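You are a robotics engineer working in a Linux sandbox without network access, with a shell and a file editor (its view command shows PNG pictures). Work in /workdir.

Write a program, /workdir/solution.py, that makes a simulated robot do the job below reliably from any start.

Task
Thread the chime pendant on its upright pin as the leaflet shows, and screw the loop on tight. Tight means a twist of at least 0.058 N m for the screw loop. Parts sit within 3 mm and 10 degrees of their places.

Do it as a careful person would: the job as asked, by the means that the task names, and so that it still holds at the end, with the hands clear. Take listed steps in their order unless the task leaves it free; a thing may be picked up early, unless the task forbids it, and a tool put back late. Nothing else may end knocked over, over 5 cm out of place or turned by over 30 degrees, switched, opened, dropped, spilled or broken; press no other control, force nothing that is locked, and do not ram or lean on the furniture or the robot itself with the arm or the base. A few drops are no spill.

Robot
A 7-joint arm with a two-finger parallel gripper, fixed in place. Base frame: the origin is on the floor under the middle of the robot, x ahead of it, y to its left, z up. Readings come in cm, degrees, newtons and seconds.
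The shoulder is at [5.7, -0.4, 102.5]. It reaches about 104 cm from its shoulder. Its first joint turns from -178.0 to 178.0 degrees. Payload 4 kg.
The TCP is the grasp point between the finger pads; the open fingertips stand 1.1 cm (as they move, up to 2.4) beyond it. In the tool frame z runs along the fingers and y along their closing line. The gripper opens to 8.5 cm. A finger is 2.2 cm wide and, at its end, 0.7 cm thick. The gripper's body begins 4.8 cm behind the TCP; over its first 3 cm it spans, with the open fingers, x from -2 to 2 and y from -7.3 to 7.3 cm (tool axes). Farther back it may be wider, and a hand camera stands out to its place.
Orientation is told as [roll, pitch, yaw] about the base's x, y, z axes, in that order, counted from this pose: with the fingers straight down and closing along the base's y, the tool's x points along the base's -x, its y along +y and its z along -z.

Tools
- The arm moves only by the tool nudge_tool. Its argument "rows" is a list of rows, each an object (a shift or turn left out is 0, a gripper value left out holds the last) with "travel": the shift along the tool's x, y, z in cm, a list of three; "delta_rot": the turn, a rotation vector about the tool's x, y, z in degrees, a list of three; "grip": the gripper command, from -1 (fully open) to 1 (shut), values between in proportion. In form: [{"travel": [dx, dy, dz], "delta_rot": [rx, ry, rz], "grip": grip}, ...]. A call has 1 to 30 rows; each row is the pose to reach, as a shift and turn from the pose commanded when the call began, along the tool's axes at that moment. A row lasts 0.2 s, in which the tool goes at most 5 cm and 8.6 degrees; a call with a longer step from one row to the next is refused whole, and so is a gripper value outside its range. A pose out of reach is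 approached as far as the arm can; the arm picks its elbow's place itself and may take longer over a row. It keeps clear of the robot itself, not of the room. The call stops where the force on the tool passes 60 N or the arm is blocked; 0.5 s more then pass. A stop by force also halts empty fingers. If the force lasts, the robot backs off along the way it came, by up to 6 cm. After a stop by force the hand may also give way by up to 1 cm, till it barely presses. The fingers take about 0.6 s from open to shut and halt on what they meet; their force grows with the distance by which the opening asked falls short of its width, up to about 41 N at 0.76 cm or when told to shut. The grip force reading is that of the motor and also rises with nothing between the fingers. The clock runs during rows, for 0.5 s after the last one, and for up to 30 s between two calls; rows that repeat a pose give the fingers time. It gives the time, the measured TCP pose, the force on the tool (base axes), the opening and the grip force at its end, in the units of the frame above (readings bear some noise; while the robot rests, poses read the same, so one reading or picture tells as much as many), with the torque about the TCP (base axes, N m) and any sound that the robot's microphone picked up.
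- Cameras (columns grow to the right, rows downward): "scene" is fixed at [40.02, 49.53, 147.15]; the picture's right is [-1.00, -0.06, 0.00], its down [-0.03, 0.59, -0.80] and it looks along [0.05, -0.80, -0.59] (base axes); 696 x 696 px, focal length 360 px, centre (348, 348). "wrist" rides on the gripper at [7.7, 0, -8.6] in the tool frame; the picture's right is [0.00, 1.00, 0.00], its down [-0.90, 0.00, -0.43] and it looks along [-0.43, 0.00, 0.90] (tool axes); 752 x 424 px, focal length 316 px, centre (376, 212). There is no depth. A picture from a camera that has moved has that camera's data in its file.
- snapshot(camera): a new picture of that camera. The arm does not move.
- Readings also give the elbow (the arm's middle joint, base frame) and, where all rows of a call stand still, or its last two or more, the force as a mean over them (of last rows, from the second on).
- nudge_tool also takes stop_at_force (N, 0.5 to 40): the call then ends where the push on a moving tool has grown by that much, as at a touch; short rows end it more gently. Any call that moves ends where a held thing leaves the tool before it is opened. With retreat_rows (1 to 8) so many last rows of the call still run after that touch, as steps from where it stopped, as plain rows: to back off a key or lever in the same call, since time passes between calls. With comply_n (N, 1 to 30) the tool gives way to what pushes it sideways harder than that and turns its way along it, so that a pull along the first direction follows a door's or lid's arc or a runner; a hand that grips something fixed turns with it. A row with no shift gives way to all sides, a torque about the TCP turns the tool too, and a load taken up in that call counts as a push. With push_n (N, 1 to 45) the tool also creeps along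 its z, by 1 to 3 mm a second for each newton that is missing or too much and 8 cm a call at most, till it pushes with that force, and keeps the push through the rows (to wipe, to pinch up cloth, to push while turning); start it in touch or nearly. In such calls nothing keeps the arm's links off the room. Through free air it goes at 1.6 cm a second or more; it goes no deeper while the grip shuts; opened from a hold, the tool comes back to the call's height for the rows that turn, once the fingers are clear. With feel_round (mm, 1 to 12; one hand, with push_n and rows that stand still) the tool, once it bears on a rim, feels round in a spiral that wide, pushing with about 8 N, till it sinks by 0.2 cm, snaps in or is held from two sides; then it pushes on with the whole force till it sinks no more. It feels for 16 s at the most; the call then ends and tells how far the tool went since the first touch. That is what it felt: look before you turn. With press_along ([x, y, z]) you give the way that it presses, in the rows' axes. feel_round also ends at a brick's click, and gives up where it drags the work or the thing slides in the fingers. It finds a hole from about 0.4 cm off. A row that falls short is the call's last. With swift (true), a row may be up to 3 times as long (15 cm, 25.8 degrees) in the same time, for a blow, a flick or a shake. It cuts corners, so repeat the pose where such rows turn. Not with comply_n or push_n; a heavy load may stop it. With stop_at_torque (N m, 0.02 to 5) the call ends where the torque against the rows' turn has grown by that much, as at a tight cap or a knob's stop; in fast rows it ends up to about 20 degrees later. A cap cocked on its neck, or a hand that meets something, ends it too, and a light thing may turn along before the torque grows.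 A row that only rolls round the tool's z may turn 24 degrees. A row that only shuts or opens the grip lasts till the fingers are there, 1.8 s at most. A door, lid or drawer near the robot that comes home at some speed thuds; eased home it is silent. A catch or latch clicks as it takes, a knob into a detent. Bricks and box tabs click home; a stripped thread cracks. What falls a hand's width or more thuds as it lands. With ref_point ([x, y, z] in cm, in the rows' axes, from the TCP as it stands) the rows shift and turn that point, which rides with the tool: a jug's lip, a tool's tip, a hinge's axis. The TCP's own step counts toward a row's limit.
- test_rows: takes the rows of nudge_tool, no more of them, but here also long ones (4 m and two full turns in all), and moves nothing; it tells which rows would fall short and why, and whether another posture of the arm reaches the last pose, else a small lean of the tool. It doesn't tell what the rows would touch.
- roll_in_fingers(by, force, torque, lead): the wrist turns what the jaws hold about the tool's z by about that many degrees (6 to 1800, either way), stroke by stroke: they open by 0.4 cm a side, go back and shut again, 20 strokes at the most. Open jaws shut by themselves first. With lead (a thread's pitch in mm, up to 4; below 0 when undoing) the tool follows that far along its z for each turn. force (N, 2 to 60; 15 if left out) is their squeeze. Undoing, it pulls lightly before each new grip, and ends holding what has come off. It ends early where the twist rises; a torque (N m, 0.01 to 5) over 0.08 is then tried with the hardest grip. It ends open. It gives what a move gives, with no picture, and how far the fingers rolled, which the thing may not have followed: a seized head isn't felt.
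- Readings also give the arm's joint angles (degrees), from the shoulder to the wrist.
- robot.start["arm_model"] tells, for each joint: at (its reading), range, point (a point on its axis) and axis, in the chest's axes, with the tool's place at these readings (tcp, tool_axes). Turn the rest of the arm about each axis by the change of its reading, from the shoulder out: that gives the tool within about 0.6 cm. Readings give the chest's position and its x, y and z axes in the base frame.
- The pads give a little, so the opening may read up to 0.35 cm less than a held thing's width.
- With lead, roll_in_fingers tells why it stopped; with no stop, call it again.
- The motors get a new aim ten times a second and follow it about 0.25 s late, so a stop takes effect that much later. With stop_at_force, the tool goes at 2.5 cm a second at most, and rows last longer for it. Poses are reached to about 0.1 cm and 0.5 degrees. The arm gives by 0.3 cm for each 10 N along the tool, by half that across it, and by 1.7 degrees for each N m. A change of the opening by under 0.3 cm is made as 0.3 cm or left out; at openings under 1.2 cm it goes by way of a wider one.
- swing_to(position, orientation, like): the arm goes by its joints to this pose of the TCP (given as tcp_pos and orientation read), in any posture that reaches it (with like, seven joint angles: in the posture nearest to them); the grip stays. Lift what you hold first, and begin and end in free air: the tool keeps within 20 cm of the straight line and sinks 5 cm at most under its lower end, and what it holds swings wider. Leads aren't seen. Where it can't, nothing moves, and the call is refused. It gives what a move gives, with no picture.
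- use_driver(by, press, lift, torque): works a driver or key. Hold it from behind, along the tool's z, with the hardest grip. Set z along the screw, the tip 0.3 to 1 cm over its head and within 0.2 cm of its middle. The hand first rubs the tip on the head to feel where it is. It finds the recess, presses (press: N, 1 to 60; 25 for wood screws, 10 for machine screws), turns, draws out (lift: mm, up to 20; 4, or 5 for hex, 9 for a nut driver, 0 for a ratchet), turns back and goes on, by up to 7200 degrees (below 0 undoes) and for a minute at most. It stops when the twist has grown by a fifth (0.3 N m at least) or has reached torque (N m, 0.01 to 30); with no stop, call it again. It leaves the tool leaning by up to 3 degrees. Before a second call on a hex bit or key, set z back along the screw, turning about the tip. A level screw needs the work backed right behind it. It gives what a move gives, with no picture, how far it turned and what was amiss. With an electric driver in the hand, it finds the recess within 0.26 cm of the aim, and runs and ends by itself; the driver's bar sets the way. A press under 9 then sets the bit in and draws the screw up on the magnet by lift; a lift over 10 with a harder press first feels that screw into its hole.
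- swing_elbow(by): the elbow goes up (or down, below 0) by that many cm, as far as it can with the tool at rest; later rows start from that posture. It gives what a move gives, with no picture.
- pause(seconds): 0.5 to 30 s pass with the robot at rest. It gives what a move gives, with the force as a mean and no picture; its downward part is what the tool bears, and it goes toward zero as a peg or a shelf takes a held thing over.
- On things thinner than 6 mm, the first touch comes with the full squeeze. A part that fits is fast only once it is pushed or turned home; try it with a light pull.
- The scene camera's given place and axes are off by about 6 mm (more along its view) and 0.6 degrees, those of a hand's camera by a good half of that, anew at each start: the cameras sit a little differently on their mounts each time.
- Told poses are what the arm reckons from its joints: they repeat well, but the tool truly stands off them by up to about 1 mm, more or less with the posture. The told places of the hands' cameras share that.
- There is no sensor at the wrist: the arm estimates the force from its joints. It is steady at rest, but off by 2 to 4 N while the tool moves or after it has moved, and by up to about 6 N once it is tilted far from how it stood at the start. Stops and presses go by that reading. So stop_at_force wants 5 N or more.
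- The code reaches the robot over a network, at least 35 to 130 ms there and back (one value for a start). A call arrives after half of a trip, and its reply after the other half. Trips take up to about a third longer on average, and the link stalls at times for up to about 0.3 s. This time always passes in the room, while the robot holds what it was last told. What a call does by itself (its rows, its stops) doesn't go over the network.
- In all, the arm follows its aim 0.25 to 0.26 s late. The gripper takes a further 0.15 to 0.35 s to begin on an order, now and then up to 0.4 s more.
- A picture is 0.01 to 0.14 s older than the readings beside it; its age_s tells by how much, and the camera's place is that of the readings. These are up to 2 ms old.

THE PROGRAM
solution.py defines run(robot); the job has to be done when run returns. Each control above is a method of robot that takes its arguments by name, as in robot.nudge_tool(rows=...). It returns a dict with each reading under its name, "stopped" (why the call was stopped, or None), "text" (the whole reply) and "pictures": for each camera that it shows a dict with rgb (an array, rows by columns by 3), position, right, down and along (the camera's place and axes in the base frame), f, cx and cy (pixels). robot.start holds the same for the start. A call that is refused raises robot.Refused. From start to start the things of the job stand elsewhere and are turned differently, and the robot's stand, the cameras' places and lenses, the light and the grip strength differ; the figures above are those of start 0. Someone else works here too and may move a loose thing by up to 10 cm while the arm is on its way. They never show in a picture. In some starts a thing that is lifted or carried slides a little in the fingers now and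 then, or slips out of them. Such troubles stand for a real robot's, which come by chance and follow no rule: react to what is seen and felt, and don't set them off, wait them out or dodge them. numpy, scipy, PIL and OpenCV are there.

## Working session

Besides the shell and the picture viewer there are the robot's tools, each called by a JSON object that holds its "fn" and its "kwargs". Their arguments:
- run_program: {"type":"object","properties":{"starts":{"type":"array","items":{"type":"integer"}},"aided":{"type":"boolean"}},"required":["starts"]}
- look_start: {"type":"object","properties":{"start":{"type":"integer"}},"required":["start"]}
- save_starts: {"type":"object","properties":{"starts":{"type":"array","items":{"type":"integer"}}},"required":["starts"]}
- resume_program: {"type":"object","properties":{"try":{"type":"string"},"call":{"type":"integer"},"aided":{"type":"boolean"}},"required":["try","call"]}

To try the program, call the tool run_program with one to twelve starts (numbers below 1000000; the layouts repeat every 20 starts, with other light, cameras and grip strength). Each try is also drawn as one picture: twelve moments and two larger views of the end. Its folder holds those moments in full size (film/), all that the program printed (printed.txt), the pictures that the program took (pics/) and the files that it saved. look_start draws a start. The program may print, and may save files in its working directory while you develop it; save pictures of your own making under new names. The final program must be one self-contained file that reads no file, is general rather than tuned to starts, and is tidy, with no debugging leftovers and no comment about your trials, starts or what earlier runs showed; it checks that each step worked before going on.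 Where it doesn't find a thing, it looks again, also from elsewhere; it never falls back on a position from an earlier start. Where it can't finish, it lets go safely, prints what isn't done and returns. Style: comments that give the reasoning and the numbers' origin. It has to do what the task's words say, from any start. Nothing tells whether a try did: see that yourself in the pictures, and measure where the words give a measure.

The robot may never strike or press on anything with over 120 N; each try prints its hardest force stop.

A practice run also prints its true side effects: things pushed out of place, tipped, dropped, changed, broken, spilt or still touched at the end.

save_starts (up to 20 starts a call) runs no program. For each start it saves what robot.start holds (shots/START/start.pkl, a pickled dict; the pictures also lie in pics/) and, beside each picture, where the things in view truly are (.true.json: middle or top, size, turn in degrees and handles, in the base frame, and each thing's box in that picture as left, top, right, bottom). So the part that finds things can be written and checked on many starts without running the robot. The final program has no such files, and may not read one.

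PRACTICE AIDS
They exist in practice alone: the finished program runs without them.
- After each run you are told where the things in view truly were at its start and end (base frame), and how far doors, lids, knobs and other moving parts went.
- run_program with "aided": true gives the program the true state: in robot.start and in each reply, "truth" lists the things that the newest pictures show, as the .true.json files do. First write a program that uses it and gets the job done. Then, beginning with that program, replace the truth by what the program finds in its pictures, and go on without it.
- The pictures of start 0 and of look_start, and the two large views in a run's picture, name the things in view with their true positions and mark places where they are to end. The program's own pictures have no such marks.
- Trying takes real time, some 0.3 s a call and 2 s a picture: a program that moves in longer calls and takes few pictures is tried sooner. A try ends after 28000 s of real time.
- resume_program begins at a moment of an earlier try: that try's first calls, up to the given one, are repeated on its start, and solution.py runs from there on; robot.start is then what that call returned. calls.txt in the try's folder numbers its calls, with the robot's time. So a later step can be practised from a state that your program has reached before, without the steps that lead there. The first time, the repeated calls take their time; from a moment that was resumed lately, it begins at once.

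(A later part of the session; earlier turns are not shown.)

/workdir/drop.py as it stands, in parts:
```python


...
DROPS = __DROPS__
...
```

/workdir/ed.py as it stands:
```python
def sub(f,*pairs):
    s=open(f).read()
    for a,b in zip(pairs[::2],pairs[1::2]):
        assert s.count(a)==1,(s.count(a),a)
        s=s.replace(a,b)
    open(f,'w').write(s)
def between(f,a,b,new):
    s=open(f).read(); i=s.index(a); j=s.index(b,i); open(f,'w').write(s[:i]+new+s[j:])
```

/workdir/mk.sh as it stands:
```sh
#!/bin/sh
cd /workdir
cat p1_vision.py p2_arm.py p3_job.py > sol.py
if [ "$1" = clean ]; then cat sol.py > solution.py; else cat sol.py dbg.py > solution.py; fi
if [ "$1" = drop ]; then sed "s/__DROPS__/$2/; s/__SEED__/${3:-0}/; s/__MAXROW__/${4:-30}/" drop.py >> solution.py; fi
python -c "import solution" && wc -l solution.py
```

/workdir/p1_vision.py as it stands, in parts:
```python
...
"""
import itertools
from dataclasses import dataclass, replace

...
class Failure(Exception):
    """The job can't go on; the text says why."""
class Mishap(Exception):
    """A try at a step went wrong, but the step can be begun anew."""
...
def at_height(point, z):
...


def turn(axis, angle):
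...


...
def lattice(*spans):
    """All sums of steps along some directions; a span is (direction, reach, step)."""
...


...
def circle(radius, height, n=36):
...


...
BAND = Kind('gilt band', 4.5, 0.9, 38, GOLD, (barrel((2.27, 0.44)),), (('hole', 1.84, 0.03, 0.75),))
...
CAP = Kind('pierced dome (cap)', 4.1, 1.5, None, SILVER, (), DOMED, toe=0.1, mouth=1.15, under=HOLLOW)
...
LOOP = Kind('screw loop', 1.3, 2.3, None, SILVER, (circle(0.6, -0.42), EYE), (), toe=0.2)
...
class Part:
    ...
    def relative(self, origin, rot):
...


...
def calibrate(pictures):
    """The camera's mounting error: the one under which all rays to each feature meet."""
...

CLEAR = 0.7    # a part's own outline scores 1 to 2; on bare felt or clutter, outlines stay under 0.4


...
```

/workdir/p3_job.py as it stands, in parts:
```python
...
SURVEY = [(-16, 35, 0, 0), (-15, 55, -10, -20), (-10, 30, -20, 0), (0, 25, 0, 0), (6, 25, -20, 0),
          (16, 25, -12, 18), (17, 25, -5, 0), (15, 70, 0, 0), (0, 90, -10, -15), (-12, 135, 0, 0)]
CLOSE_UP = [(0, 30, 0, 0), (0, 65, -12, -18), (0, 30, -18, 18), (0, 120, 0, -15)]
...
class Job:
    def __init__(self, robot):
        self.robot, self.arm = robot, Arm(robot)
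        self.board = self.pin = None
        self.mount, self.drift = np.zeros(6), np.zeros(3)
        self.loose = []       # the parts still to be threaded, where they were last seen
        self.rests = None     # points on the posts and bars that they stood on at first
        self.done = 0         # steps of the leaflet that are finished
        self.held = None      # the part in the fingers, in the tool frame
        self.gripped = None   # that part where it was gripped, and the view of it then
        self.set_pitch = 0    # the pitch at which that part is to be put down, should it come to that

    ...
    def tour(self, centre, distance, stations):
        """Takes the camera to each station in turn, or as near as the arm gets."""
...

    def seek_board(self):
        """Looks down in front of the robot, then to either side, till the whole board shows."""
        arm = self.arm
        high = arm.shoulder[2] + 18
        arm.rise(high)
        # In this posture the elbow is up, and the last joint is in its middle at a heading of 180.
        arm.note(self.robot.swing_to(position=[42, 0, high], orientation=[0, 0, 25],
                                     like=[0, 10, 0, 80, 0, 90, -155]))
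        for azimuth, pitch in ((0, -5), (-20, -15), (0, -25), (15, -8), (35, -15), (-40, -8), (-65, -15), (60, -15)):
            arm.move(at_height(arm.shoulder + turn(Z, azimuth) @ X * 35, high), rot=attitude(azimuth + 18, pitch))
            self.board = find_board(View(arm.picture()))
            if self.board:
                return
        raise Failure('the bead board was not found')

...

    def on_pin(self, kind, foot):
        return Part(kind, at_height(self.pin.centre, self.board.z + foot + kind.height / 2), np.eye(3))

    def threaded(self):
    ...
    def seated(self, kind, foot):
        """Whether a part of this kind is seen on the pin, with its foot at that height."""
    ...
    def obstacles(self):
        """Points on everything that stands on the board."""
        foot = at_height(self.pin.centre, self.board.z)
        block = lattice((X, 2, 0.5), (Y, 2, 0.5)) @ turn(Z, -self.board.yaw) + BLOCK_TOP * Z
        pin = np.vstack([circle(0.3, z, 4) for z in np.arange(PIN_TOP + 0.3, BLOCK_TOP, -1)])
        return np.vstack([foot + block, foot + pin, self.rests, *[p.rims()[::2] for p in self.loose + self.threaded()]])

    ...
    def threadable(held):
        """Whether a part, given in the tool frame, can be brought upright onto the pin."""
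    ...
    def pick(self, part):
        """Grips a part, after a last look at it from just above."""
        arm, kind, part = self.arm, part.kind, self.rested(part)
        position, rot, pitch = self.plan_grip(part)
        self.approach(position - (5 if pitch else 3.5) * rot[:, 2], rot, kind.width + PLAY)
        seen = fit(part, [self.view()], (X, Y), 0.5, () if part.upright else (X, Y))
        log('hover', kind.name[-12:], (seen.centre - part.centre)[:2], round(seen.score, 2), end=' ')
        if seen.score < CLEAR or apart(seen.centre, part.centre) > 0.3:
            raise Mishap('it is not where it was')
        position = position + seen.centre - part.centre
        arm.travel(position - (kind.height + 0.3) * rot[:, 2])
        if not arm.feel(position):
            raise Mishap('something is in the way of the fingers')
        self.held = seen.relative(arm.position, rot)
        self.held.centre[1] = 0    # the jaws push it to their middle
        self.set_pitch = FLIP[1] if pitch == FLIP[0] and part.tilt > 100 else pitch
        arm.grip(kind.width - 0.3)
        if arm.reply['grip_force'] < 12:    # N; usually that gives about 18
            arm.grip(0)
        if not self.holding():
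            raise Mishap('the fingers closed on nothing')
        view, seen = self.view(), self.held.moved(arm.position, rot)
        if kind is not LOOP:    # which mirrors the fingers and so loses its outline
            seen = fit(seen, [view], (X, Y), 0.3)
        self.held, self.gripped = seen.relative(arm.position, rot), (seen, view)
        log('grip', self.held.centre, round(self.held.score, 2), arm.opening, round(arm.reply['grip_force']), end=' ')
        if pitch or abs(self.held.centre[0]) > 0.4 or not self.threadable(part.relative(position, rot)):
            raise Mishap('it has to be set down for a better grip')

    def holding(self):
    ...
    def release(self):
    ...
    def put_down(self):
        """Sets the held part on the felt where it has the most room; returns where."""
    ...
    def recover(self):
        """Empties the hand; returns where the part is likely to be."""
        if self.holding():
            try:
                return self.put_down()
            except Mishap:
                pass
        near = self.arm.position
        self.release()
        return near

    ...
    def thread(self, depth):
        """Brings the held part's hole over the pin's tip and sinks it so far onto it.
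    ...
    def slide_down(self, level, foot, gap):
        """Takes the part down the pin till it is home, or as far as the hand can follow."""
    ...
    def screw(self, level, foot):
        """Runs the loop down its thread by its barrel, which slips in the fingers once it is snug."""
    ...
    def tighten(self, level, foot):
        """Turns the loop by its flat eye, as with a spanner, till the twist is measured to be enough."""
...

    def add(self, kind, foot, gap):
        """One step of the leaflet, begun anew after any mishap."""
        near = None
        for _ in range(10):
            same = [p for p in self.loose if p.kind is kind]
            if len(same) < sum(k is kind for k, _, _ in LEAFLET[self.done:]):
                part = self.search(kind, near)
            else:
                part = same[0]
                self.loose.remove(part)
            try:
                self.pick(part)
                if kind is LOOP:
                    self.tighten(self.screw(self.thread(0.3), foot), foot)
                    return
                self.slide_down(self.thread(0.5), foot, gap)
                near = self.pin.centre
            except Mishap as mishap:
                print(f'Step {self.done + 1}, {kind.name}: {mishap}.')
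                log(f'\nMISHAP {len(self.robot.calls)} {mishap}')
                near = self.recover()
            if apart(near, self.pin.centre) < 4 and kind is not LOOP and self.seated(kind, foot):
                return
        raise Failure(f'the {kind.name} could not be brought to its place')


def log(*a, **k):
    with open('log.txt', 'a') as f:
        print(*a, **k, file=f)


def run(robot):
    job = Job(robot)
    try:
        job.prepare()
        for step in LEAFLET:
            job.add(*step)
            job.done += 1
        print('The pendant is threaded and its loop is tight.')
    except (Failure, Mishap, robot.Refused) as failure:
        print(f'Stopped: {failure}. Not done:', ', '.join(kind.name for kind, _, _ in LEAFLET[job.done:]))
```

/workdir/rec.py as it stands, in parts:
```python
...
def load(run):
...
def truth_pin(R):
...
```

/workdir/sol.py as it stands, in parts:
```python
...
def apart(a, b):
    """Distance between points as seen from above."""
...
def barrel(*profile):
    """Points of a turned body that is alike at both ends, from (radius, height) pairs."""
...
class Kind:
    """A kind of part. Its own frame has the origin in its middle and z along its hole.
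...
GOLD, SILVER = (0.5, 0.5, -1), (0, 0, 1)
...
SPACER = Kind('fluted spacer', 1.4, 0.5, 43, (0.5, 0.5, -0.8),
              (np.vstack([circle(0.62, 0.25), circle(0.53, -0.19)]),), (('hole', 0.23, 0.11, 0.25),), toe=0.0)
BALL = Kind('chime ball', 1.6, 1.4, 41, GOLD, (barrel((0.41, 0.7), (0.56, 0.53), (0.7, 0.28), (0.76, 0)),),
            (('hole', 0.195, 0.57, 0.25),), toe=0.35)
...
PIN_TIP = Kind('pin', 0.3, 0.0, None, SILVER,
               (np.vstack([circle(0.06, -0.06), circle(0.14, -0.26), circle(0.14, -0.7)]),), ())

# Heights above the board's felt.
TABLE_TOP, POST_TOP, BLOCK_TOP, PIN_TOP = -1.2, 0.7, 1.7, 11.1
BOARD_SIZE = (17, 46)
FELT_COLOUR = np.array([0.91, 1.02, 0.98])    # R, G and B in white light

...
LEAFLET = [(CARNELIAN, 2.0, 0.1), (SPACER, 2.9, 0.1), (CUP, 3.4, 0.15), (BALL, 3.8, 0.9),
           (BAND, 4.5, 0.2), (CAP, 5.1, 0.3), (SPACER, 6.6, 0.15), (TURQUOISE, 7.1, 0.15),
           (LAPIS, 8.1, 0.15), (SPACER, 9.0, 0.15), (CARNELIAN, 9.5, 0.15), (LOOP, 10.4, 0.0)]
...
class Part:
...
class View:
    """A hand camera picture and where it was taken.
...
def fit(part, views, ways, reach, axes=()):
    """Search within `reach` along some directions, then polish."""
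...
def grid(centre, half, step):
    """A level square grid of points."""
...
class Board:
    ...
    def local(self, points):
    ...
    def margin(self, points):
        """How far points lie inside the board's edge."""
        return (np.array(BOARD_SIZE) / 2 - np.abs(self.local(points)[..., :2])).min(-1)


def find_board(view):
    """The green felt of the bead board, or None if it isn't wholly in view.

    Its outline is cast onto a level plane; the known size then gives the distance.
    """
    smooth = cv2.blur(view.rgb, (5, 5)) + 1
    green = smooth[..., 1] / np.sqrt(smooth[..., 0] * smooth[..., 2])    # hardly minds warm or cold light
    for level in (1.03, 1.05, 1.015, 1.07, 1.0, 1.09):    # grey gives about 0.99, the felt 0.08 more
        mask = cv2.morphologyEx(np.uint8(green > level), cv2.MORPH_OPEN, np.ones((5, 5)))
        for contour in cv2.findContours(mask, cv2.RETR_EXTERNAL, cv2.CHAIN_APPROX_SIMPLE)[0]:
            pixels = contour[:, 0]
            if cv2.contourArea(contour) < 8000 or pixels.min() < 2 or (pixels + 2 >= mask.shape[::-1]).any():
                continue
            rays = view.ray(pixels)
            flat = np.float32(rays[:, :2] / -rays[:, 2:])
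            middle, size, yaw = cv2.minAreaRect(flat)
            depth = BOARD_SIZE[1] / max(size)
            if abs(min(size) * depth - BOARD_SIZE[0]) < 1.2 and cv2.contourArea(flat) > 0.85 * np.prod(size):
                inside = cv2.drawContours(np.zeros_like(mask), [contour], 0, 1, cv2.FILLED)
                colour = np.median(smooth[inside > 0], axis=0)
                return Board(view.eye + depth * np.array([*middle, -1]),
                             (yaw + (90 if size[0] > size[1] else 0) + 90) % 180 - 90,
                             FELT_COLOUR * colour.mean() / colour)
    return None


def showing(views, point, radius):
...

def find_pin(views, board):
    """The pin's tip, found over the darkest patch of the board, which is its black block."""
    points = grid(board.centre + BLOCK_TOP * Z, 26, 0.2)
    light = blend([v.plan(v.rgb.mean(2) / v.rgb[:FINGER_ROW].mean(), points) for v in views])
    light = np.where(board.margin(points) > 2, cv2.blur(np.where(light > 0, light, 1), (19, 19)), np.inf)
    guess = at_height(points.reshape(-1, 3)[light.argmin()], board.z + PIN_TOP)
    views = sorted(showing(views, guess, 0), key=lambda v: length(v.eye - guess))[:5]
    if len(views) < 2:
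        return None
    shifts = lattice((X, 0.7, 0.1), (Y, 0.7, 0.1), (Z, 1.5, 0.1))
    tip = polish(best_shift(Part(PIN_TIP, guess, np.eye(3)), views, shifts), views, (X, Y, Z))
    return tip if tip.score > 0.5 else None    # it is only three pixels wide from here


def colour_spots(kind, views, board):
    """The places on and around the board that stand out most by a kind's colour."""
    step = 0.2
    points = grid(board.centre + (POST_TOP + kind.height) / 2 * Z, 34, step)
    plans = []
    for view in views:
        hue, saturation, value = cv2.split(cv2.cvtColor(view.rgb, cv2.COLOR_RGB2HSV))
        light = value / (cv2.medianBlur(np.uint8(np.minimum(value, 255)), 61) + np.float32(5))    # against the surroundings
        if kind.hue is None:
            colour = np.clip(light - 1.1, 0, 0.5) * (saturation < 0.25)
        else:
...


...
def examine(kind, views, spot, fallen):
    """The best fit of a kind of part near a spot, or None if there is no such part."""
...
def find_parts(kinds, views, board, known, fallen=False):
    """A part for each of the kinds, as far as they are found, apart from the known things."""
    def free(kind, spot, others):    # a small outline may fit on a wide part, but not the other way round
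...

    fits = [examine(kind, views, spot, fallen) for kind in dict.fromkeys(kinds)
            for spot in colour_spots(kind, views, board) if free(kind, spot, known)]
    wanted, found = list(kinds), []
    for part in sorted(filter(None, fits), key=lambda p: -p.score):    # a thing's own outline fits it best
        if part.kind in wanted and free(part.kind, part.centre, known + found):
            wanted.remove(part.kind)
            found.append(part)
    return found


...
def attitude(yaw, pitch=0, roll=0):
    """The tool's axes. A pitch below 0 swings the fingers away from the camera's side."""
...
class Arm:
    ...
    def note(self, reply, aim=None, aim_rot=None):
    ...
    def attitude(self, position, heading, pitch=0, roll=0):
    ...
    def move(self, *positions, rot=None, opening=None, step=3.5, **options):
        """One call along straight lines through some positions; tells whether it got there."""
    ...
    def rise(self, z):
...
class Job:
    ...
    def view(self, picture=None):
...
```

```bash
cd /workdir && cp p1_vision.py p1_v3.py && cp p3_job.py p3_v3.py && python - <<'E'
from ed import *
f='p1_vision.py'
sub(f,'''# Heights above the board's felt.
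TABLE_TOP, POST_TOP, BLOCK_TOP, PIN_TOP = -1.2, 0.7, 1.7, 11.1
BOARD_SIZE = (17, 46)
''','''# The wooden posts that the parts stand on; an empty one looks much like a gilt part.
POST = Kind('post', 0.9, 0.7, 32, GOLD, (barrel((0.45, 0.35)),), ())

# Heights above the board's felt. The pin stands on a square block in the board's middle.
TABLE_TOP, POST_TOP, BLOCK_TOP, PIN_TOP = -1.2, POST.height, 1.7, 11.1
BOARD_SIZE, FELT_SIZE, BLOCK_SIZE = (17, 46), (16.5, 45.5), 4
''',
'''            depth = BOARD_SIZE[1] / max(size)
            if abs(min(size) * depth - BOARD_SIZE[0]) < 1.2 and''','''            depth = FELT_SIZE[1] / max(size)
            if abs(min(size) * depth - FELT_SIZE[0]) < 1.2 and''',
'''        return (np.array(BOARD_SIZE) / 2 - np.abs(self.local(points)[..., :2])).min(-1)
''','''        return (np.array(BOARD_SIZE) / 2 - np.abs(self.local(points)[..., :2])).min(-1)

    def ground(self, points):
        """The height of what a thing would rest on at some points: block, felt or table."""
        on_block = np.abs(self.local(points)[..., :2]).max(-1) < BLOCK_SIZE / 2
        return self.z + np.select([on_block, self.margin(points) > 0], [BLOCK_TOP, 0], TABLE_TOP)
''')
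between(f,'def find_pin','def colour_spots','''def find_pin(views, board):
    """The pin's tip, from the views that show it against the felt; against paper it looks dark."""
    def behind(view):
        return guess + (guess - view.eye) * PIN_TOP / (view.eye[2] - guess[2])

    guess = board.centre + PIN_TOP * Z
    views = [v for v in showing(views, guess, 0) if board.margin(behind(v)) > 1]
    if len(views) < 2:
        return None
    tip = fit(Part(PIN_TIP, guess, np.eye(3)), views, (X, Y), 0.8)
    return tip if tip.score > 0.4 else None    # it is only three pixels wide from here


''')
sub(f,'''    points = grid(board.centre + (POST_TOP + kind.height) / 2 * Z, 34, step)
''','''    points = grid(board.centre, 34, step)
    points[..., 2] = board.ground(points) + (POST_TOP + kind.height) / 2
''',
'''    fits = [examine(kind, views, spot, fallen) for kind in dict.fromkeys(kinds)
            for spot in colour_spots(kind, views, board) if free(kind, spot, known)]
    wanted, found = list(kinds), []
    for part in sorted(filter(None, fits), key=lambda p: -p.score):    # a thing's own outline fits it best
        if part.kind in wanted and free(part.kind, part.centre, known + found):
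            wanted.remove(part.kind)
            found.append(part)
    return found
''','''    def genuine(part):    # a thing's own outline fits it best
        rivals = [examine(kind, views, part.centre, fallen and kind is not POST)
                  for kind in LOOK_ALIKES if part.kind in LOOK_ALIKES and kind is not part.kind]
        return all(p.score < part.score or apart(p.centre, part.centre) > 0.6 for p in rivals if p)

    fits = [examine(kind, views, spot, fallen) for kind in dict.fromkeys(kinds)
            for spot in colour_spots(kind, views, board) if free(kind, spot, known)]
    wanted, found = list(kinds), []
    for part in sorted(filter(None, fits), key=lambda p: -p.score):
        if part.kind in wanted and free(part.kind, part.centre, known + found) and genuine(part):
            wanted.remove(part.kind)
            found.append(part)
    return found
''',
'''(barrel((0.45, 0.35)),), ())
''','''(barrel((0.45, 0.35)),), ())
LOOK_ALIKES = (SPACER, BALL, POST)
''')
E
./mk.sh; cat > u5.py <<'E'
import sys,time,glob,os
from sol import *
from rec import *
from multiprocessing import Pool
def one(run):
    R=load(run)
    S=[s for s in R['shots'] if 'seek' in s['name']]
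    if not S or R.get('mount') is None: return ''
    b=find_board(View(S[-1]['pic'],R['mount'],R['drift'])); tp=truth_pin(R)
    views=[View(s['pic'],R['mount'],R['drift'],b.balance) for s in R['shots'] if 'prepare' in s['name'] and 'seek' not in s['name']][:10]
    t=time.time(); pin=find_pin(views,b)
    L=find_parts([k for k,_,_ in LEAFLET],views,b,[pin])
    return f'{run} {b.centre-np.r_[tp,91.2]} {pin.centre-np.r_[tp,102.3]} {pin.score:.2f} {len(L)} {np.median([p.bottom-POST_TOP for p in L]):.2f} {min(p.score for p in L):.2f} {time.time()-t:.1f}'
runs=[d.split('/')[1] for d in sorted(glob.glob('runs/*/rec.pkl')) if d>'runs/016' and 'runs/020' not in d]
with Pool(4) as p: print('\n'.join(p.map(one,runs)))
E
nproc; OMP_NUM_THREADS=1 python u5.py
```

```text
1195 solution.py
2
016_start3 [-0.25  0.12 -0.  ] [-0.01  0.01 -0.  ] 1.15 10 91.18 1.24 22.1
016_start8 [ 0.03 -0.01 -0.12] [ 0.08 -0.02 -0.12] 0.97 11 91.19 1.18 22.6
017_start1 [-0.08  0.02 -0.04] [ 0.03  0.02 -0.04] 1.06 12 91.25 1.37 29.1
017_start2 [-0.03 -0.13 -0.05] [ 0.08  0.   -0.05] 1.32 12 91.19 1.41 25.4
017_start4 [-0.01 -0.17  0.01] [ 0.09 -0.08  0.01] 1.18 12 91.20 1.28 25.6
017_start5 [ 0.08 -0.13 -0.16] [ 0.12  0.02 -0.16] 1.11 12 91.20 1.19 28.6
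018_start12 [-0.13 -0.05  0.03] [-0.   -0.08  0.03] 1.06 12 91.20 1.34 21.8
018_start14 [-0.03  0.11 -0.04] [-0.05 -0.03 -0.04] 0.81 12 91.22 1.14 27.4
018_start5 [ 0.08 -0.15 -0.16] [ 0.11 -0.02 -0.16] 0.93 12 91.21 1.30 22.1
018_start6 [-0.07 -0.03 -0.09] [ 0.06 -0.02 -0.09] 0.82 12 91.24 1.27 24.8
018_start7 [-0.11 -0.02  0.02] [ 0.04 -0.03  0.02] 0.98 12 91.25 1.27 30.3
018_start9 [-0.06 -0.18 -0.11] [ 0.08 -0.12 -0.11] 1.00 12 91.14 1.27 22.2
021_start15 [ 0.07 -0.03 -0.24] [ 0.07 -0.05 -0.24] 0.78 12 91.22 1.30 22.0
021_start16 [-0.11  0.01 -0.03] [-0.01 -0.04 -0.03] 0.81 12 91.23 1.03 17.9
021_start17 [-0.17 -0.02 -0.03] [-0.01 -0.03 -0.03] 1.02 12 91.17 1.24 17.9
```

```bash
cd /workdir && python - <<'E'
from ed import *
f='p3_job.py'
between(f,'    def seek_board(self):','    def on_pin(self','''    def overview(self):
        """A picture of the whole board: looks down in front of the robot, then to either side."""
        arm = self.arm
        high = arm.shoulder[2] + 18
        arm.rise(high)
        # In this posture the elbow is up, and the last joint is in its middle at a heading of 180.
        arm.note(self.robot.swing_to(position=[42, 0, high], orientation=[0, 0, 25],
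                                     like=[0, 10, 0, 80, 0, 90, -155]))
        for azimuth, pitch in ((0, -5), (-20, -15), (0, -25), (15, -8), (35, -15), (-40, -8), (-65, -15), (60, -15)):
            position = at_height(arm.shoulder + turn(Z, azimuth) @ X * 35, high)
            arm.move(position, rot=attitude(azimuth + 18, pitch), opening=8.5)
            picture = arm.picture()
            if find_board(View(picture)):
                return picture
        raise Failure('the bead board was not found')

    def board_in(self, picture):
        return find_board(View(picture, self.mount, self.drift))

    def prepare(self, overview):
        """Calibrates the hand camera, and finds the pin and the parts that are still to be threaded."""
        arm, kinds, pictures, axes, offsets = self.arm, self.wanted(), [], [], []
        self.board = self.board_in(overview)
        for distance in (27, 24, 31):
            for picture in self.tour(self.board.centre, distance, SURVEY):
                pictures.append(picture)
                axes.append(np.c_[arm.rot, X, Y])
                offsets.append(picture['position'] - arm.position)
            # The camera's told place is the TCP, plus a vector in the tool, plus a level drift.
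            self.drift[:2] = np.linalg.lstsq(np.vstack(axes), np.hstack(offsets), rcond=None)[0][3:]
            self.mount = calibrate(pictures)
            self.board = board = self.board_in(overview)
            views = [self.view(picture) for picture in pictures]
            self.pin = Part(PIN_TIP, board.centre + PIN_TOP * Z, np.eye(3))
            self.loose = find_parts(kinds, views, board, [self.pin] + self.threaded())
            # The parts stand on posts of one height, so together they tell the felt's height best.
            board.centre[2] = np.median([board.z] * 2 + [p.bottom - POST_TOP for p in self.loose])
            self.pin = find_pin(views, board)
            if self.pin and len(self.loose) == len(kinds):
                break
        if not self.pin:
            raise Failure('the pin was not found')
        # Band and cap lie on bars as wide as a post and 4.8 long, across the board.
        self.rests = [at_height(p.centre, board.z) + circle(POST.width / 2, POST_TOP, 8) + shift for p in self.loose
                      for shift in lattice((turn(Z, board.yaw) @ X, 2 * (p.kind in (BAND, CAP)), 0.5))]
        log('board', self.board, 'pin', self.pin.centre, round(self.pin.score, 2), 'mount', self.mount, self.drift, len(pictures), len(self.loose))

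    def check_board(self):
        """If the board has been pushed, everything on it has to be found anew."""
        overview = self.overview()
        board = self.board_in(overview)
        if apart(board.centre, self.board.centre) > 0.6 or abs(board.yaw - self.board.yaw) > 1.5:
            self.prepare(overview)

    def search(self, kind, near):
        """Finds a missing part: close to where it was, else anywhere on and around the board."""
        def look(centre, distance, stations, count):
            views = [self.view(p) for p in self.tour(at_height(centre, self.board.z), distance, stations)]
            return find_parts([kind] * count, views, self.board, self.loose + self.threaded(), fallen=True)

        def places():
            if near is not None:
                yield near
            for distance in (27, 38):
                yield from (p.centre for p in look(self.board.centre, distance, SURVEY, 3))

        doubtful = []
        for place in places():
            found = look(place, 24, CLOSE_UP, 1)
            if found and apart(found[0].centre, place) > 5:    # the fit is best in the pictures' middle
                found = look(found[0].centre, 24, CLOSE_UP, 1)
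            for p in found: log('found', kind.name, p.centre, round(p.tilt), p.rot[:, 2], round(p.score, 2))
            if found and found[0].score > SURE:
                return found[0]
            doubtful += found
        if not doubtful:
            raise Failure(f'a {kind.name} was not found')
        return max(doubtful, key=lambda p: p.score)

    def wanted(self):
        return [kind for kind, _, _ in LEAFLET[self.done:]]

''')
sub(f,'''        self.rests = None     # points''','''        self.rests = []       # points''',
'''        block = lattice((X, 2, 0.5), (Y, 2, 0.5)) @ turn(Z, -self.board.yaw) + BLOCK_TOP * Z
''','''        block = grid(BLOCK_TOP * Z, BLOCK_SIZE / 2, 0.5).reshape(-1, 3) @ turn(Z, -self.board.yaw)
''',
'''foot + pin, self.rests, *[''','''foot + pin, *self.rests, *[''',
'''        if not self.holding():
            raise Mishap('the fingers closed on nothing')
        view, seen''','''        fitting = self.threadable(part.relative(position, rot))
        if not self.holding() or fitting and abs(arm.opening - kind.width) > 0.11:    # the pads give by half of that
            self.release()
            raise Mishap('the fingers did not close on its width')
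        view, seen''',
'''> 0.4 or not self.threadable(part.relative(position, rot)):''','''> 0.4 or not fitting:''')
between(f,'    def add(self, kind','def log(','''    def next_part(self, kind, near):
        """Takes a part of this kind off the list, unless one is missing: that is looked for first."""
        if sum(p.kind is kind for p in self.loose) < self.wanted().count(kind):
            self.check_board()
        same = [p for p in self.loose if p.kind is kind]
        if len(same) < self.wanted().count(kind):
            return self.search(kind, near)
        self.loose.remove(same[0])
        return same[0]

    def add(self, kind, foot, gap):
        """One step of the leaflet, begun anew after any mishap."""
        near = None
        for _ in range(10):
            try:
                self.pick(self.next_part(kind, near))
                if kind is LOOP:
                    self.tighten(self.screw(self.thread(0.3), foot), foot)
                    return
                self.slide_down(self.thread(0.5), foot, gap)
                near = self.pin.centre
            except Mishap as mishap:
                print(f'Step {self.done + 1}, {kind.name}: {mishap}.')
                log(f'\\nMISHAP {len(self.robot.calls)} {mishap}')
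                near = self.recover()
            if apart(near, self.pin.centre) < 4 and kind is not LOOP and self.seated(kind, foot):
                return
        raise Failure(f'the {kind.name} could not be brought to its place')


''')
between(f,'def run(robot):','        print(\'The pendant','''def run(robot):
    job = Job(robot)
    try:
        job.prepare(job.overview())
        for step in LEAFLET:
            job.add(*step)
            job.done += 1
''')
sub(f,'''        print(f'Stopped: {failure}. Not done:', ', '.join(kind.name for kind, _, _ in LEAFLET[job.done:]))''',
'''        print(f'Stopped: {failure}. Not done:', ', '.join(kind.name for kind in job.wanted()))
        if job.pin:
            with contextlib.suppress(Mishap, robot.Refused):
                job.recover()''',
'''        if self.holding():
            try:
                return self.put_down()
            except Mishap:
                pass
        near''','''        if self.holding():
            with contextlib.suppress(Mishap):
                return self.put_down()
        near''')
f='p1_vision.py'
sub(f,'import itertools\n','import contextlib\nimport itertools\n',
'''CLEAR = 0.7    # a part's own outline scores 1 to 2; on bare felt or clutter, outlines stay under 0.4
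''','''CLEAR = 0.7    # a part's own outline scores 1 to 2; on bare felt, outlines stay under 0.4
SURE = 1.1     # and on the edges of some other thing, under this
''')
E
grep -n "board_in\|find_board" p3_job.py; ./mk.sh
```

```text
68:            if find_board(View(picture)):
72:    def board_in(self, picture):
73:        return find_board(View(picture, self.mount, self.drift))
78:        self.board = self.board_in(overview)
87:            self.board = board = self.board_in(overview)
106:        board = self.board_in(overview)
1223 solution.py
```

```bash
cd /workdir && python - <<'E'
from ed import *
sub('p3_job.py','            if find_board(View(picture)):','            if self.board_in(picture):',
'self.board = board = self.board_in(overview)','self.board = board = self.board_in(overview) or self.board')
E
./mk.sh
```

```text
1223 solution.py
```

{"fn": "run_program", "kwargs": {"starts": [23,28,35,3,12,30], "aided": true}}

```text
start 23: the program ran to its end; ended at 852 s after 488 calls; force stops 0; side effects: none; picture: runs/022_start23/film.png
truly, at the start (base frame, cm): carnelian bead middle [60.0, 13.0, 92.3], turned -90.0 degrees; fluted spacer middle [60.0, -3.0, 92.1], turned -90.0 degrees; pierced dome middle [69.5, 15.0, 92.6], turned -90.0 degrees; chime ball middle [60.0, 23.5, 92.6], turned -90.0 degrees; gilt band middle [69.5, 23.5, 92.3], turned -90.0 degrees; pierced dome middle [69.5, -5.0, 92.6], turned -90.0 degrees; fluted spacer middle [60.0, -8.2, 92.1], turned -90.0 degrees; turquoise bead middle [65.9, -13.5, 92.4], turned -90.0 degrees; lapis bead middle [60.0, 18.2, 92.3], turned -90.0 degrees; fluted spacer middle [60.0, -13.5, 92.1], turned -90.0 degrees; carnelian bead middle [71.7, -13.5, 92.3], turned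 -90.0 degrees
truly, at the end (base frame, cm): fluted spacer middle [65.5, 5.0, 94.3], turned -10.0 degrees; pierced dome middle [65.6, 5.0, 95.3], turned -30.0 degrees; chime ball middle [65.5, 5.0, 95.7], turned -39.0 degrees; gilt band middle [65.6, 5.0, 96.2], turned -36.0 degrees; pierced dome middle [65.5, 5.0, 97.0], turned -11.0 degrees; fluted spacer middle [65.5, 4.9, 98.0], turned -7.0 degrees; turquoise bead middle [65.5, 4.9, 98.8], turned 1.0 degrees; lapis bead middle [65.6, 5.0, 99.7], turned -39.0 degrees; fluted spacer middle [65.6, 4.9, 100.4], turned 68.0 degrees; carnelian bead middle [65.6, 4.9, 101.1], turned -17.0 degrees; screw loop middle [65.5, 5.0, 102.7], turned 56.0 degrees; bead board middle [65.5, 5.0, 91.4], turned -90.0 degrees; pendant leaflet middle [84.5, 5.8, 102.0], turned -90.0 degrees; medium doming die middle [86.0, 32.0, 92.6], turned -90.0 degrees; hand file middle [93.0, -27.5, 91.1], turned -86.0 degrees; parts dish middle [85.5, -28.0, 90.9], turned -90.0 degrees
Step 10, fluted spacer: it moved in the fingers.
Step 10, fluted spacer: the arm could not get to where it was needed.
Step 10, fluted spacer: the fingers did not close on its width.
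Step 10, fluted spacer: the arm could not get to where it was needed.
The pendant is threaded and its loop is tight.

start 28: the program ran to its end; ended at 709 s after 392 calls; force stops 0; side effects: none; picture: runs/022_start28/film.png
truly, at the start (base frame, cm): carnelian bead middle [45.0, 3.0, 92.3], turned -90.0 degrees; fluted spacer middle [45.0, -13.0, 92.1], turned -90.0 degrees; pierced dome middle [54.5, 5.0, 92.6], turned -90.0 degrees; chime ball middle [45.0, 13.5, 92.6], turned -90.0 degrees; gilt band middle [54.5, 13.5, 92.3], turned -90.0 degrees; pierced dome middle [54.5, -15.0, 92.6], turned -90.0 degrees; fluted spacer middle [45.0, -18.2, 92.1], turned -90.0 degrees; turquoise bead middle [50.9, -23.5, 92.4], turned -90.0 degrees; lapis bead middle [45.0, 8.2, 92.3], turned -90.0 degrees; fluted spacer middle [45.0, -23.5, 92.1], turned -90.0 degrees; carnelian bead middle [56.7, -23.5, 92.3], turned -90.0 degrees; screw loop middle [44.3, -5.0, 93.0], turned -90.0 degrees; pendant pin middle [50.5, -5.0, 96.8], turned -90.0 degrees; bead board middle [50.5, -5.0, 91.4], turned -90.0 degrees; pendant leaflet middle [69.5, -4.2, 102.0], turned -90.0 degrees; medium doming die middle [71.0, 22.0, 92.6], turned -90.0 degrees
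truly, at the end (base frame, cm): carnelian bead middle [50.5, -5.1, 93.6], turned -32.0 degrees; fluted spacer middle [50.5, -5.0, 94.3], turned -16.0 degrees; pierced dome middle [50.5, -5.0, 95.3], turned -33.0 degrees; chime ball middle [50.5, -5.0, 95.7], turned -39.0 degrees; gilt band middle [50.5, -5.1, 96.2], turned -43.0 degrees; pierced dome middle [50.5, -5.0, 97.0], turned -8.0 degrees; fluted spacer middle [50.5, -5.0, 98.0], turned -1.0 degrees; turquoise bead middle [50.5, -5.0, 98.8], turned 0.0 degrees; lapis bead middle [50.5, -5.0, 99.7], turned -45.0 degrees; fluted spacer middle [50.5, -5.0, 100.4], turned -5.0 degrees; carnelian bead middle [50.5, -5.0, 101.1], turned -12.0 degrees; screw loop middle [50.5, -5.0, 102.7], turned 128.0 degrees; bead board middle [50.5, -5.0, 91.4], turned -90.0 degrees; pendant leaflet middle [69.5, -4.2, 102.0], turned -90.0 degrees; binding wire spool middle [71.0, -27.5, 92.5], turned -90.0 degrees; medium doming die middle [71.0, 22.0, 92.6], turned -90.0 degrees
The pendant is threaded and its loop is tight.

start 35: the program ran to its end; ended at 604 s after 377 calls; force stops 0; side effects: none; picture: runs/022_start35/film.png
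truly, at the start (base frame, cm): carnelian bead middle [55.0, -2.0, 92.3], turned -90.0 degrees; fluted spacer middle [55.0, -18.0, 92.1], turned -90.0 degrees; pierced dome middle [64.5, 0.0, 92.6], turned -90.0 degrees; chime ball middle [55.0, 8.5, 92.6], turned -90.0 degrees; gilt band middle [64.5, 8.5, 92.3], turned -90.0 degrees; pierced dome middle [64.5, -20.0, 92.6], turned -90.0 degrees; fluted spacer middle [55.0, -23.2, 92.1], turned -90.0 degrees; turquoise bead middle [60.9, -28.5, 92.4], turned -90.0 degrees; lapis bead middle [55.0, 3.2, 92.3], turned -90.0 degrees; fluted spacer middle [55.0, -28.5, 92.1], turned -90.0 degrees; carnelian bead middle [66.7, -28.5, 92.3], turned -90.0 degrees; bead board middle [60.5, -10.0, 91.4], turned -90.0 degrees
truly, at the end (base frame, cm): pierced dome middle [60.5, -10.0, 95.3], turned -31.0 degrees; chime ball middle [60.3, 3.0, 92.0], turned 44.0 degrees; gilt band middle [64.5, 8.5, 92.3], turned -90.0 degrees; pierced dome middle [64.5, -20.0, 92.6], turned -90.0 degrees; lapis bead middle [55.0, 3.2, 92.3], turned -90.0 degrees; bead board middle [60.5, -10.0, 91.4], turned -90.0 degrees; pendant leaflet middle [81.9, -9.2, 102.0], turned -89.0 degrees; medium doming die middle [81.0, 17.0, 92.6], turned -90.0 degrees; medium ball punch middle [81.0, 36.6, 95.5], turned -90.0 degrees; blued steel bar middle [98.6, 0.9, 90.7], turned 89.0 degrees; swage block middle [103.2, 2.9, 92.6], turned 173.0 degrees
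Step 4, chime ball: it slipped out of the fingers.
Step 4, chime ball: it has to be set down for a better grip.
Step 4, chime ball: the arm could not get to where it was needed.
Step 4, chime ball: it has to be set down for a better grip.
Step 4, chime ball: it moved in the fingers.
Step 4, chime ball: it met the tip of the pin.
Step 4, chime ball: the arm could not get to where it was needed.
Step 4, chime ball: it met the tip of the pin.
Step 4, chime ball: the arm could not get to where it was needed.
Step 4, chime ball: it met the tip of the pin.
Stopped: the chime ball could not be brought to its place. Not done: chime ball, gilt band, pierced dome (cap), fluted spacer, turquoise bead, lapis bead, fluted spacer, carnelian bead, screw loop

start 3: the program ran to its end; ended at 831 s after 432 calls; force stops 0; side effects: none; picture: runs/022_start3/film.png
truly, at the start (base frame, cm): carnelian bead middle [60.0, 13.0, 92.3], turned -90.0 degrees; pierced dome middle [69.5, 15.0, 92.6], turned -90.0 degrees; chime ball middle [60.0, 23.5, 92.6], turned -90.0 degrees; gilt band middle [69.5, 23.5, 92.3], turned -90.0 degrees; pierced dome middle [69.5, -5.0, 92.6], turned -90.0 degrees; fluted spacer middle [60.0, -8.2, 92.1], turned -90.0 degrees; turquoise bead middle [65.9, -13.5, 92.4], turned -90.0 degrees; lapis bead middle [60.0, 18.2, 92.3], turned -90.0 degrees; fluted spacer middle [60.0, -13.5, 92.1], turned -90.0 degrees
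truly, at the end (base frame, cm): fluted spacer middle [65.5, 5.0, 100.4], turned -12.0 degrees; pierced dome middle [65.5, 5.0, 95.3], turned -29.0 degrees; chime ball middle [65.5, 5.0, 95.7], turned -37.0 degrees; gilt band middle [65.5, 5.0, 96.2], turned -35.0 degrees; pierced dome middle [65.5, 5.0, 97.0], turned -12.0 degrees; turquoise bead middle [65.5, 5.0, 98.8], turned 2.0 degrees; lapis bead middle [65.5, 5.0, 99.7], turned -38.0 degrees; fluted spacer middle [65.5, 5.0, 98.0], turned 1.0 degrees; carnelian bead middle [65.5, 5.0, 101.1], turned -13.0 degrees; screw loop middle [65.5, 5.0, 102.7], turned 66.0 degrees; bead board middle [65.5, 5.0, 91.4], turned -90.0 degrees; pendant leaflet middle [84.5, 5.8, 102.0], turned -90.0 degrees; binding wire spool middle [86.0, -17.5, 92.5], turned -90.0 degrees; medium doming die middle [86.0, 32.0, 92.6], turned -90.0 degrees; silver ring middle [84.3, -26.3, 90.6], turned -90.0 degrees; silver ring middle [86.7, -26.3, 90.6], turned -90.0 degrees
Step 7, fluted spacer: it slipped out of the fingers.
Step 7, fluted spacer: the arm could not get to where it was needed.
The pendant is threaded and its loop is tight.

start 12: the program ran to its end; ended at 894 s after 474 calls; force stops 0; side effects: none; picture: runs/022_start12/film.png
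truly, at the start (base frame, cm): carnelian bead middle [50.0, 3.0, 92.3], turned -90.0 degrees; fluted spacer middle [50.0, -13.0, 92.1], turned -90.0 degrees; pierced dome middle [59.5, 5.0, 92.6], turned -90.0 degrees; chime ball middle [50.0, 13.5, 92.6], turned -90.0 degrees; gilt band middle [59.5, 13.5, 92.3], turned -90.0 degrees; pierced dome middle [59.5, -15.0, 92.6], turned -90.0 degrees; fluted spacer middle [50.0, -18.2, 92.1], turned -90.0 degrees; turquoise bead middle [55.9, -23.5, 92.4], turned -90.0 degrees; lapis bead middle [50.0, 8.2, 92.3], turned -90.0 degrees; fluted spacer middle [50.0, -23.5, 92.1], turned -90.0 degrees; screw loop middle [49.3, -5.0, 93.0], turned -90.0 degrees; pendant pin middle [55.5, -5.0, 96.8], turned -90.0 degrees; bead board middle [55.5, -5.0, 91.4], turned -90.0 degrees; pendant leaflet middle [74.5, -4.2, 102.0], turned -90.0 degrees
truly, at the end (base frame, cm): fluted spacer middle [55.5, -5.0, 94.3], turned -7.0 degrees; pierced dome middle [55.5, -5.0, 95.3], turned 90.0 degrees; chime ball middle [55.5, -5.0, 95.7], turned -45.0 degrees; gilt band middle [55.5, -5.0, 96.2], turned -41.0 degrees; pierced dome middle [55.5, -5.0, 97.0], turned -7.0 degrees; fluted spacer middle [55.5, -5.0, 98.0], turned -7.0 degrees; turquoise bead middle [55.5, -5.0, 98.8], turned -2.0 degrees; lapis bead middle [55.5, -5.0, 99.7], turned -45.0 degrees; fluted spacer middle [55.5, -5.0, 100.4], turned -3.0 degrees; carnelian bead middle [55.5, -5.0, 101.1], turned -15.0 degrees; screw loop middle [55.5, -5.0, 102.7], turned 117.0 degrees; bead board middle [55.5, -5.0, 91.4], turned -90.0 degrees; pendant leaflet middle [74.5, -4.2, 102.0], turned -90.0 degrees; binding wire spool middle [76.0, -27.5, 92.5], turned -90.0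 degrees; medium doming die middle [76.0, 22.0, 92.6], turned -90.0 degrees; hand file middle [83.0, -37.5, 91.1], turned -86.0 degrees
truly, parts that move: spark button slides from 0 (shut) to 5 (open) mm: -0 at the start, -0 to -0 on the way, -0 at the end; gas knob turns from 0 (shut) to 90 (open) degrees: 0 at the start, 0 to 0 on the way, 0 at the end; sweeps drawer slides from 0 (shut) to 260 (open) mm: 0 at the start, 0 to 0 on the way, 0 at the end
Step 3, pierced dome (cup): it slipped out of the fingers.
Step 3, pierced dome (cup): it has to be set down for a better grip.
Step 3, pierced dome (cup): it has to be set down for a better grip.
The pendant is threaded and its loop is tight.

start 30: the program ran to its end; ended at 1025 s after 576 calls; force stops 0; side effects: none; picture: runs/022_start30/film.png
truly, at the start (base frame, cm): carnelian bead middle [45.0, 13.0, 92.3], turned -90.0 degrees; fluted spacer middle [45.0, -3.0, 92.1], turned -90.0 degrees; pierced dome middle [54.5, 15.0, 92.6], turned -90.0 degrees; chime ball middle [45.0, 23.5, 92.6], turned -90.0 degrees; gilt band middle [54.5, 23.5, 92.3], turned -90.0 degrees; pierced dome middle [54.5, -5.0, 92.6], turned -90.0 degrees; fluted spacer middle [45.0, -8.2, 92.1], turned -90.0 degrees; turquoise bead middle [50.9, -13.5, 92.4], turned -90.0 degrees; lapis bead middle [45.0, 18.2, 92.3], turned -90.0 degrees; fluted spacer middle [45.0, -13.5, 92.1], turned -90.0 degrees; screw loop middle [44.3, 5.0, 93.0], turned -90.0 degrees; pendant pin middle [50.5, 5.0, 96.8], turned -90.0 degrees; bead board middle [50.5, 5.0, 91.4], turned -90.0 degrees; pendant leaflet middle [69.5, 5.8, 102.0], turned -90.0 degrees
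truly, at the end (base frame, cm): fluted spacer middle [50.5, 5.0, 100.4], turned -16.0 degrees; pierced dome middle [50.5, 5.0, 95.3], turned -30.0 degrees; chime ball middle [50.5, 5.0, 95.7], turned -49.0 degrees; gilt band middle [50.6, 5.0, 96.2], turned -61.0 degrees; pierced dome middle [50.5, 5.0, 97.0], turned -4.0 degrees; fluted spacer middle [50.6, 5.0, 98.0], turned -3.0 degrees; turquoise bead middle [50.5, 5.0, 98.8], turned 3.0 degrees; lapis bead middle [50.5, 5.0, 99.7], turned 55.0 degrees; fluted spacer middle [50.5, 5.0, 94.3], turned 13.0 degrees; carnelian bead middle [50.5, 5.0, 101.1], turned -4.0 degrees; screw loop middle [50.5, 5.0, 102.7], turned 78.0 degrees; bead board middle [50.5, 5.0, 91.4], turned -90.0 degrees; pendant leaflet middle [69.5, 5.8, 102.0], turned -90.0 degrees; binding wire spool middle [71.0, -17.5, 92.5], turned -90.0 degrees; medium doming die middle [71.0, 32.0, 92.6], turned -90.0 degrees; silver ring middle [69.3, -26.3, 90.6], turned -90.0 degrees
Step 5, gilt band: it moved in the fingers.
Step 9, lapis bead: it moved in the fingers.
Step 9, lapis bead: it is not where it was.
Step 9, lapis bead: it has to be set down for a better grip.
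The pendant is threaded and its loop is tight.
```

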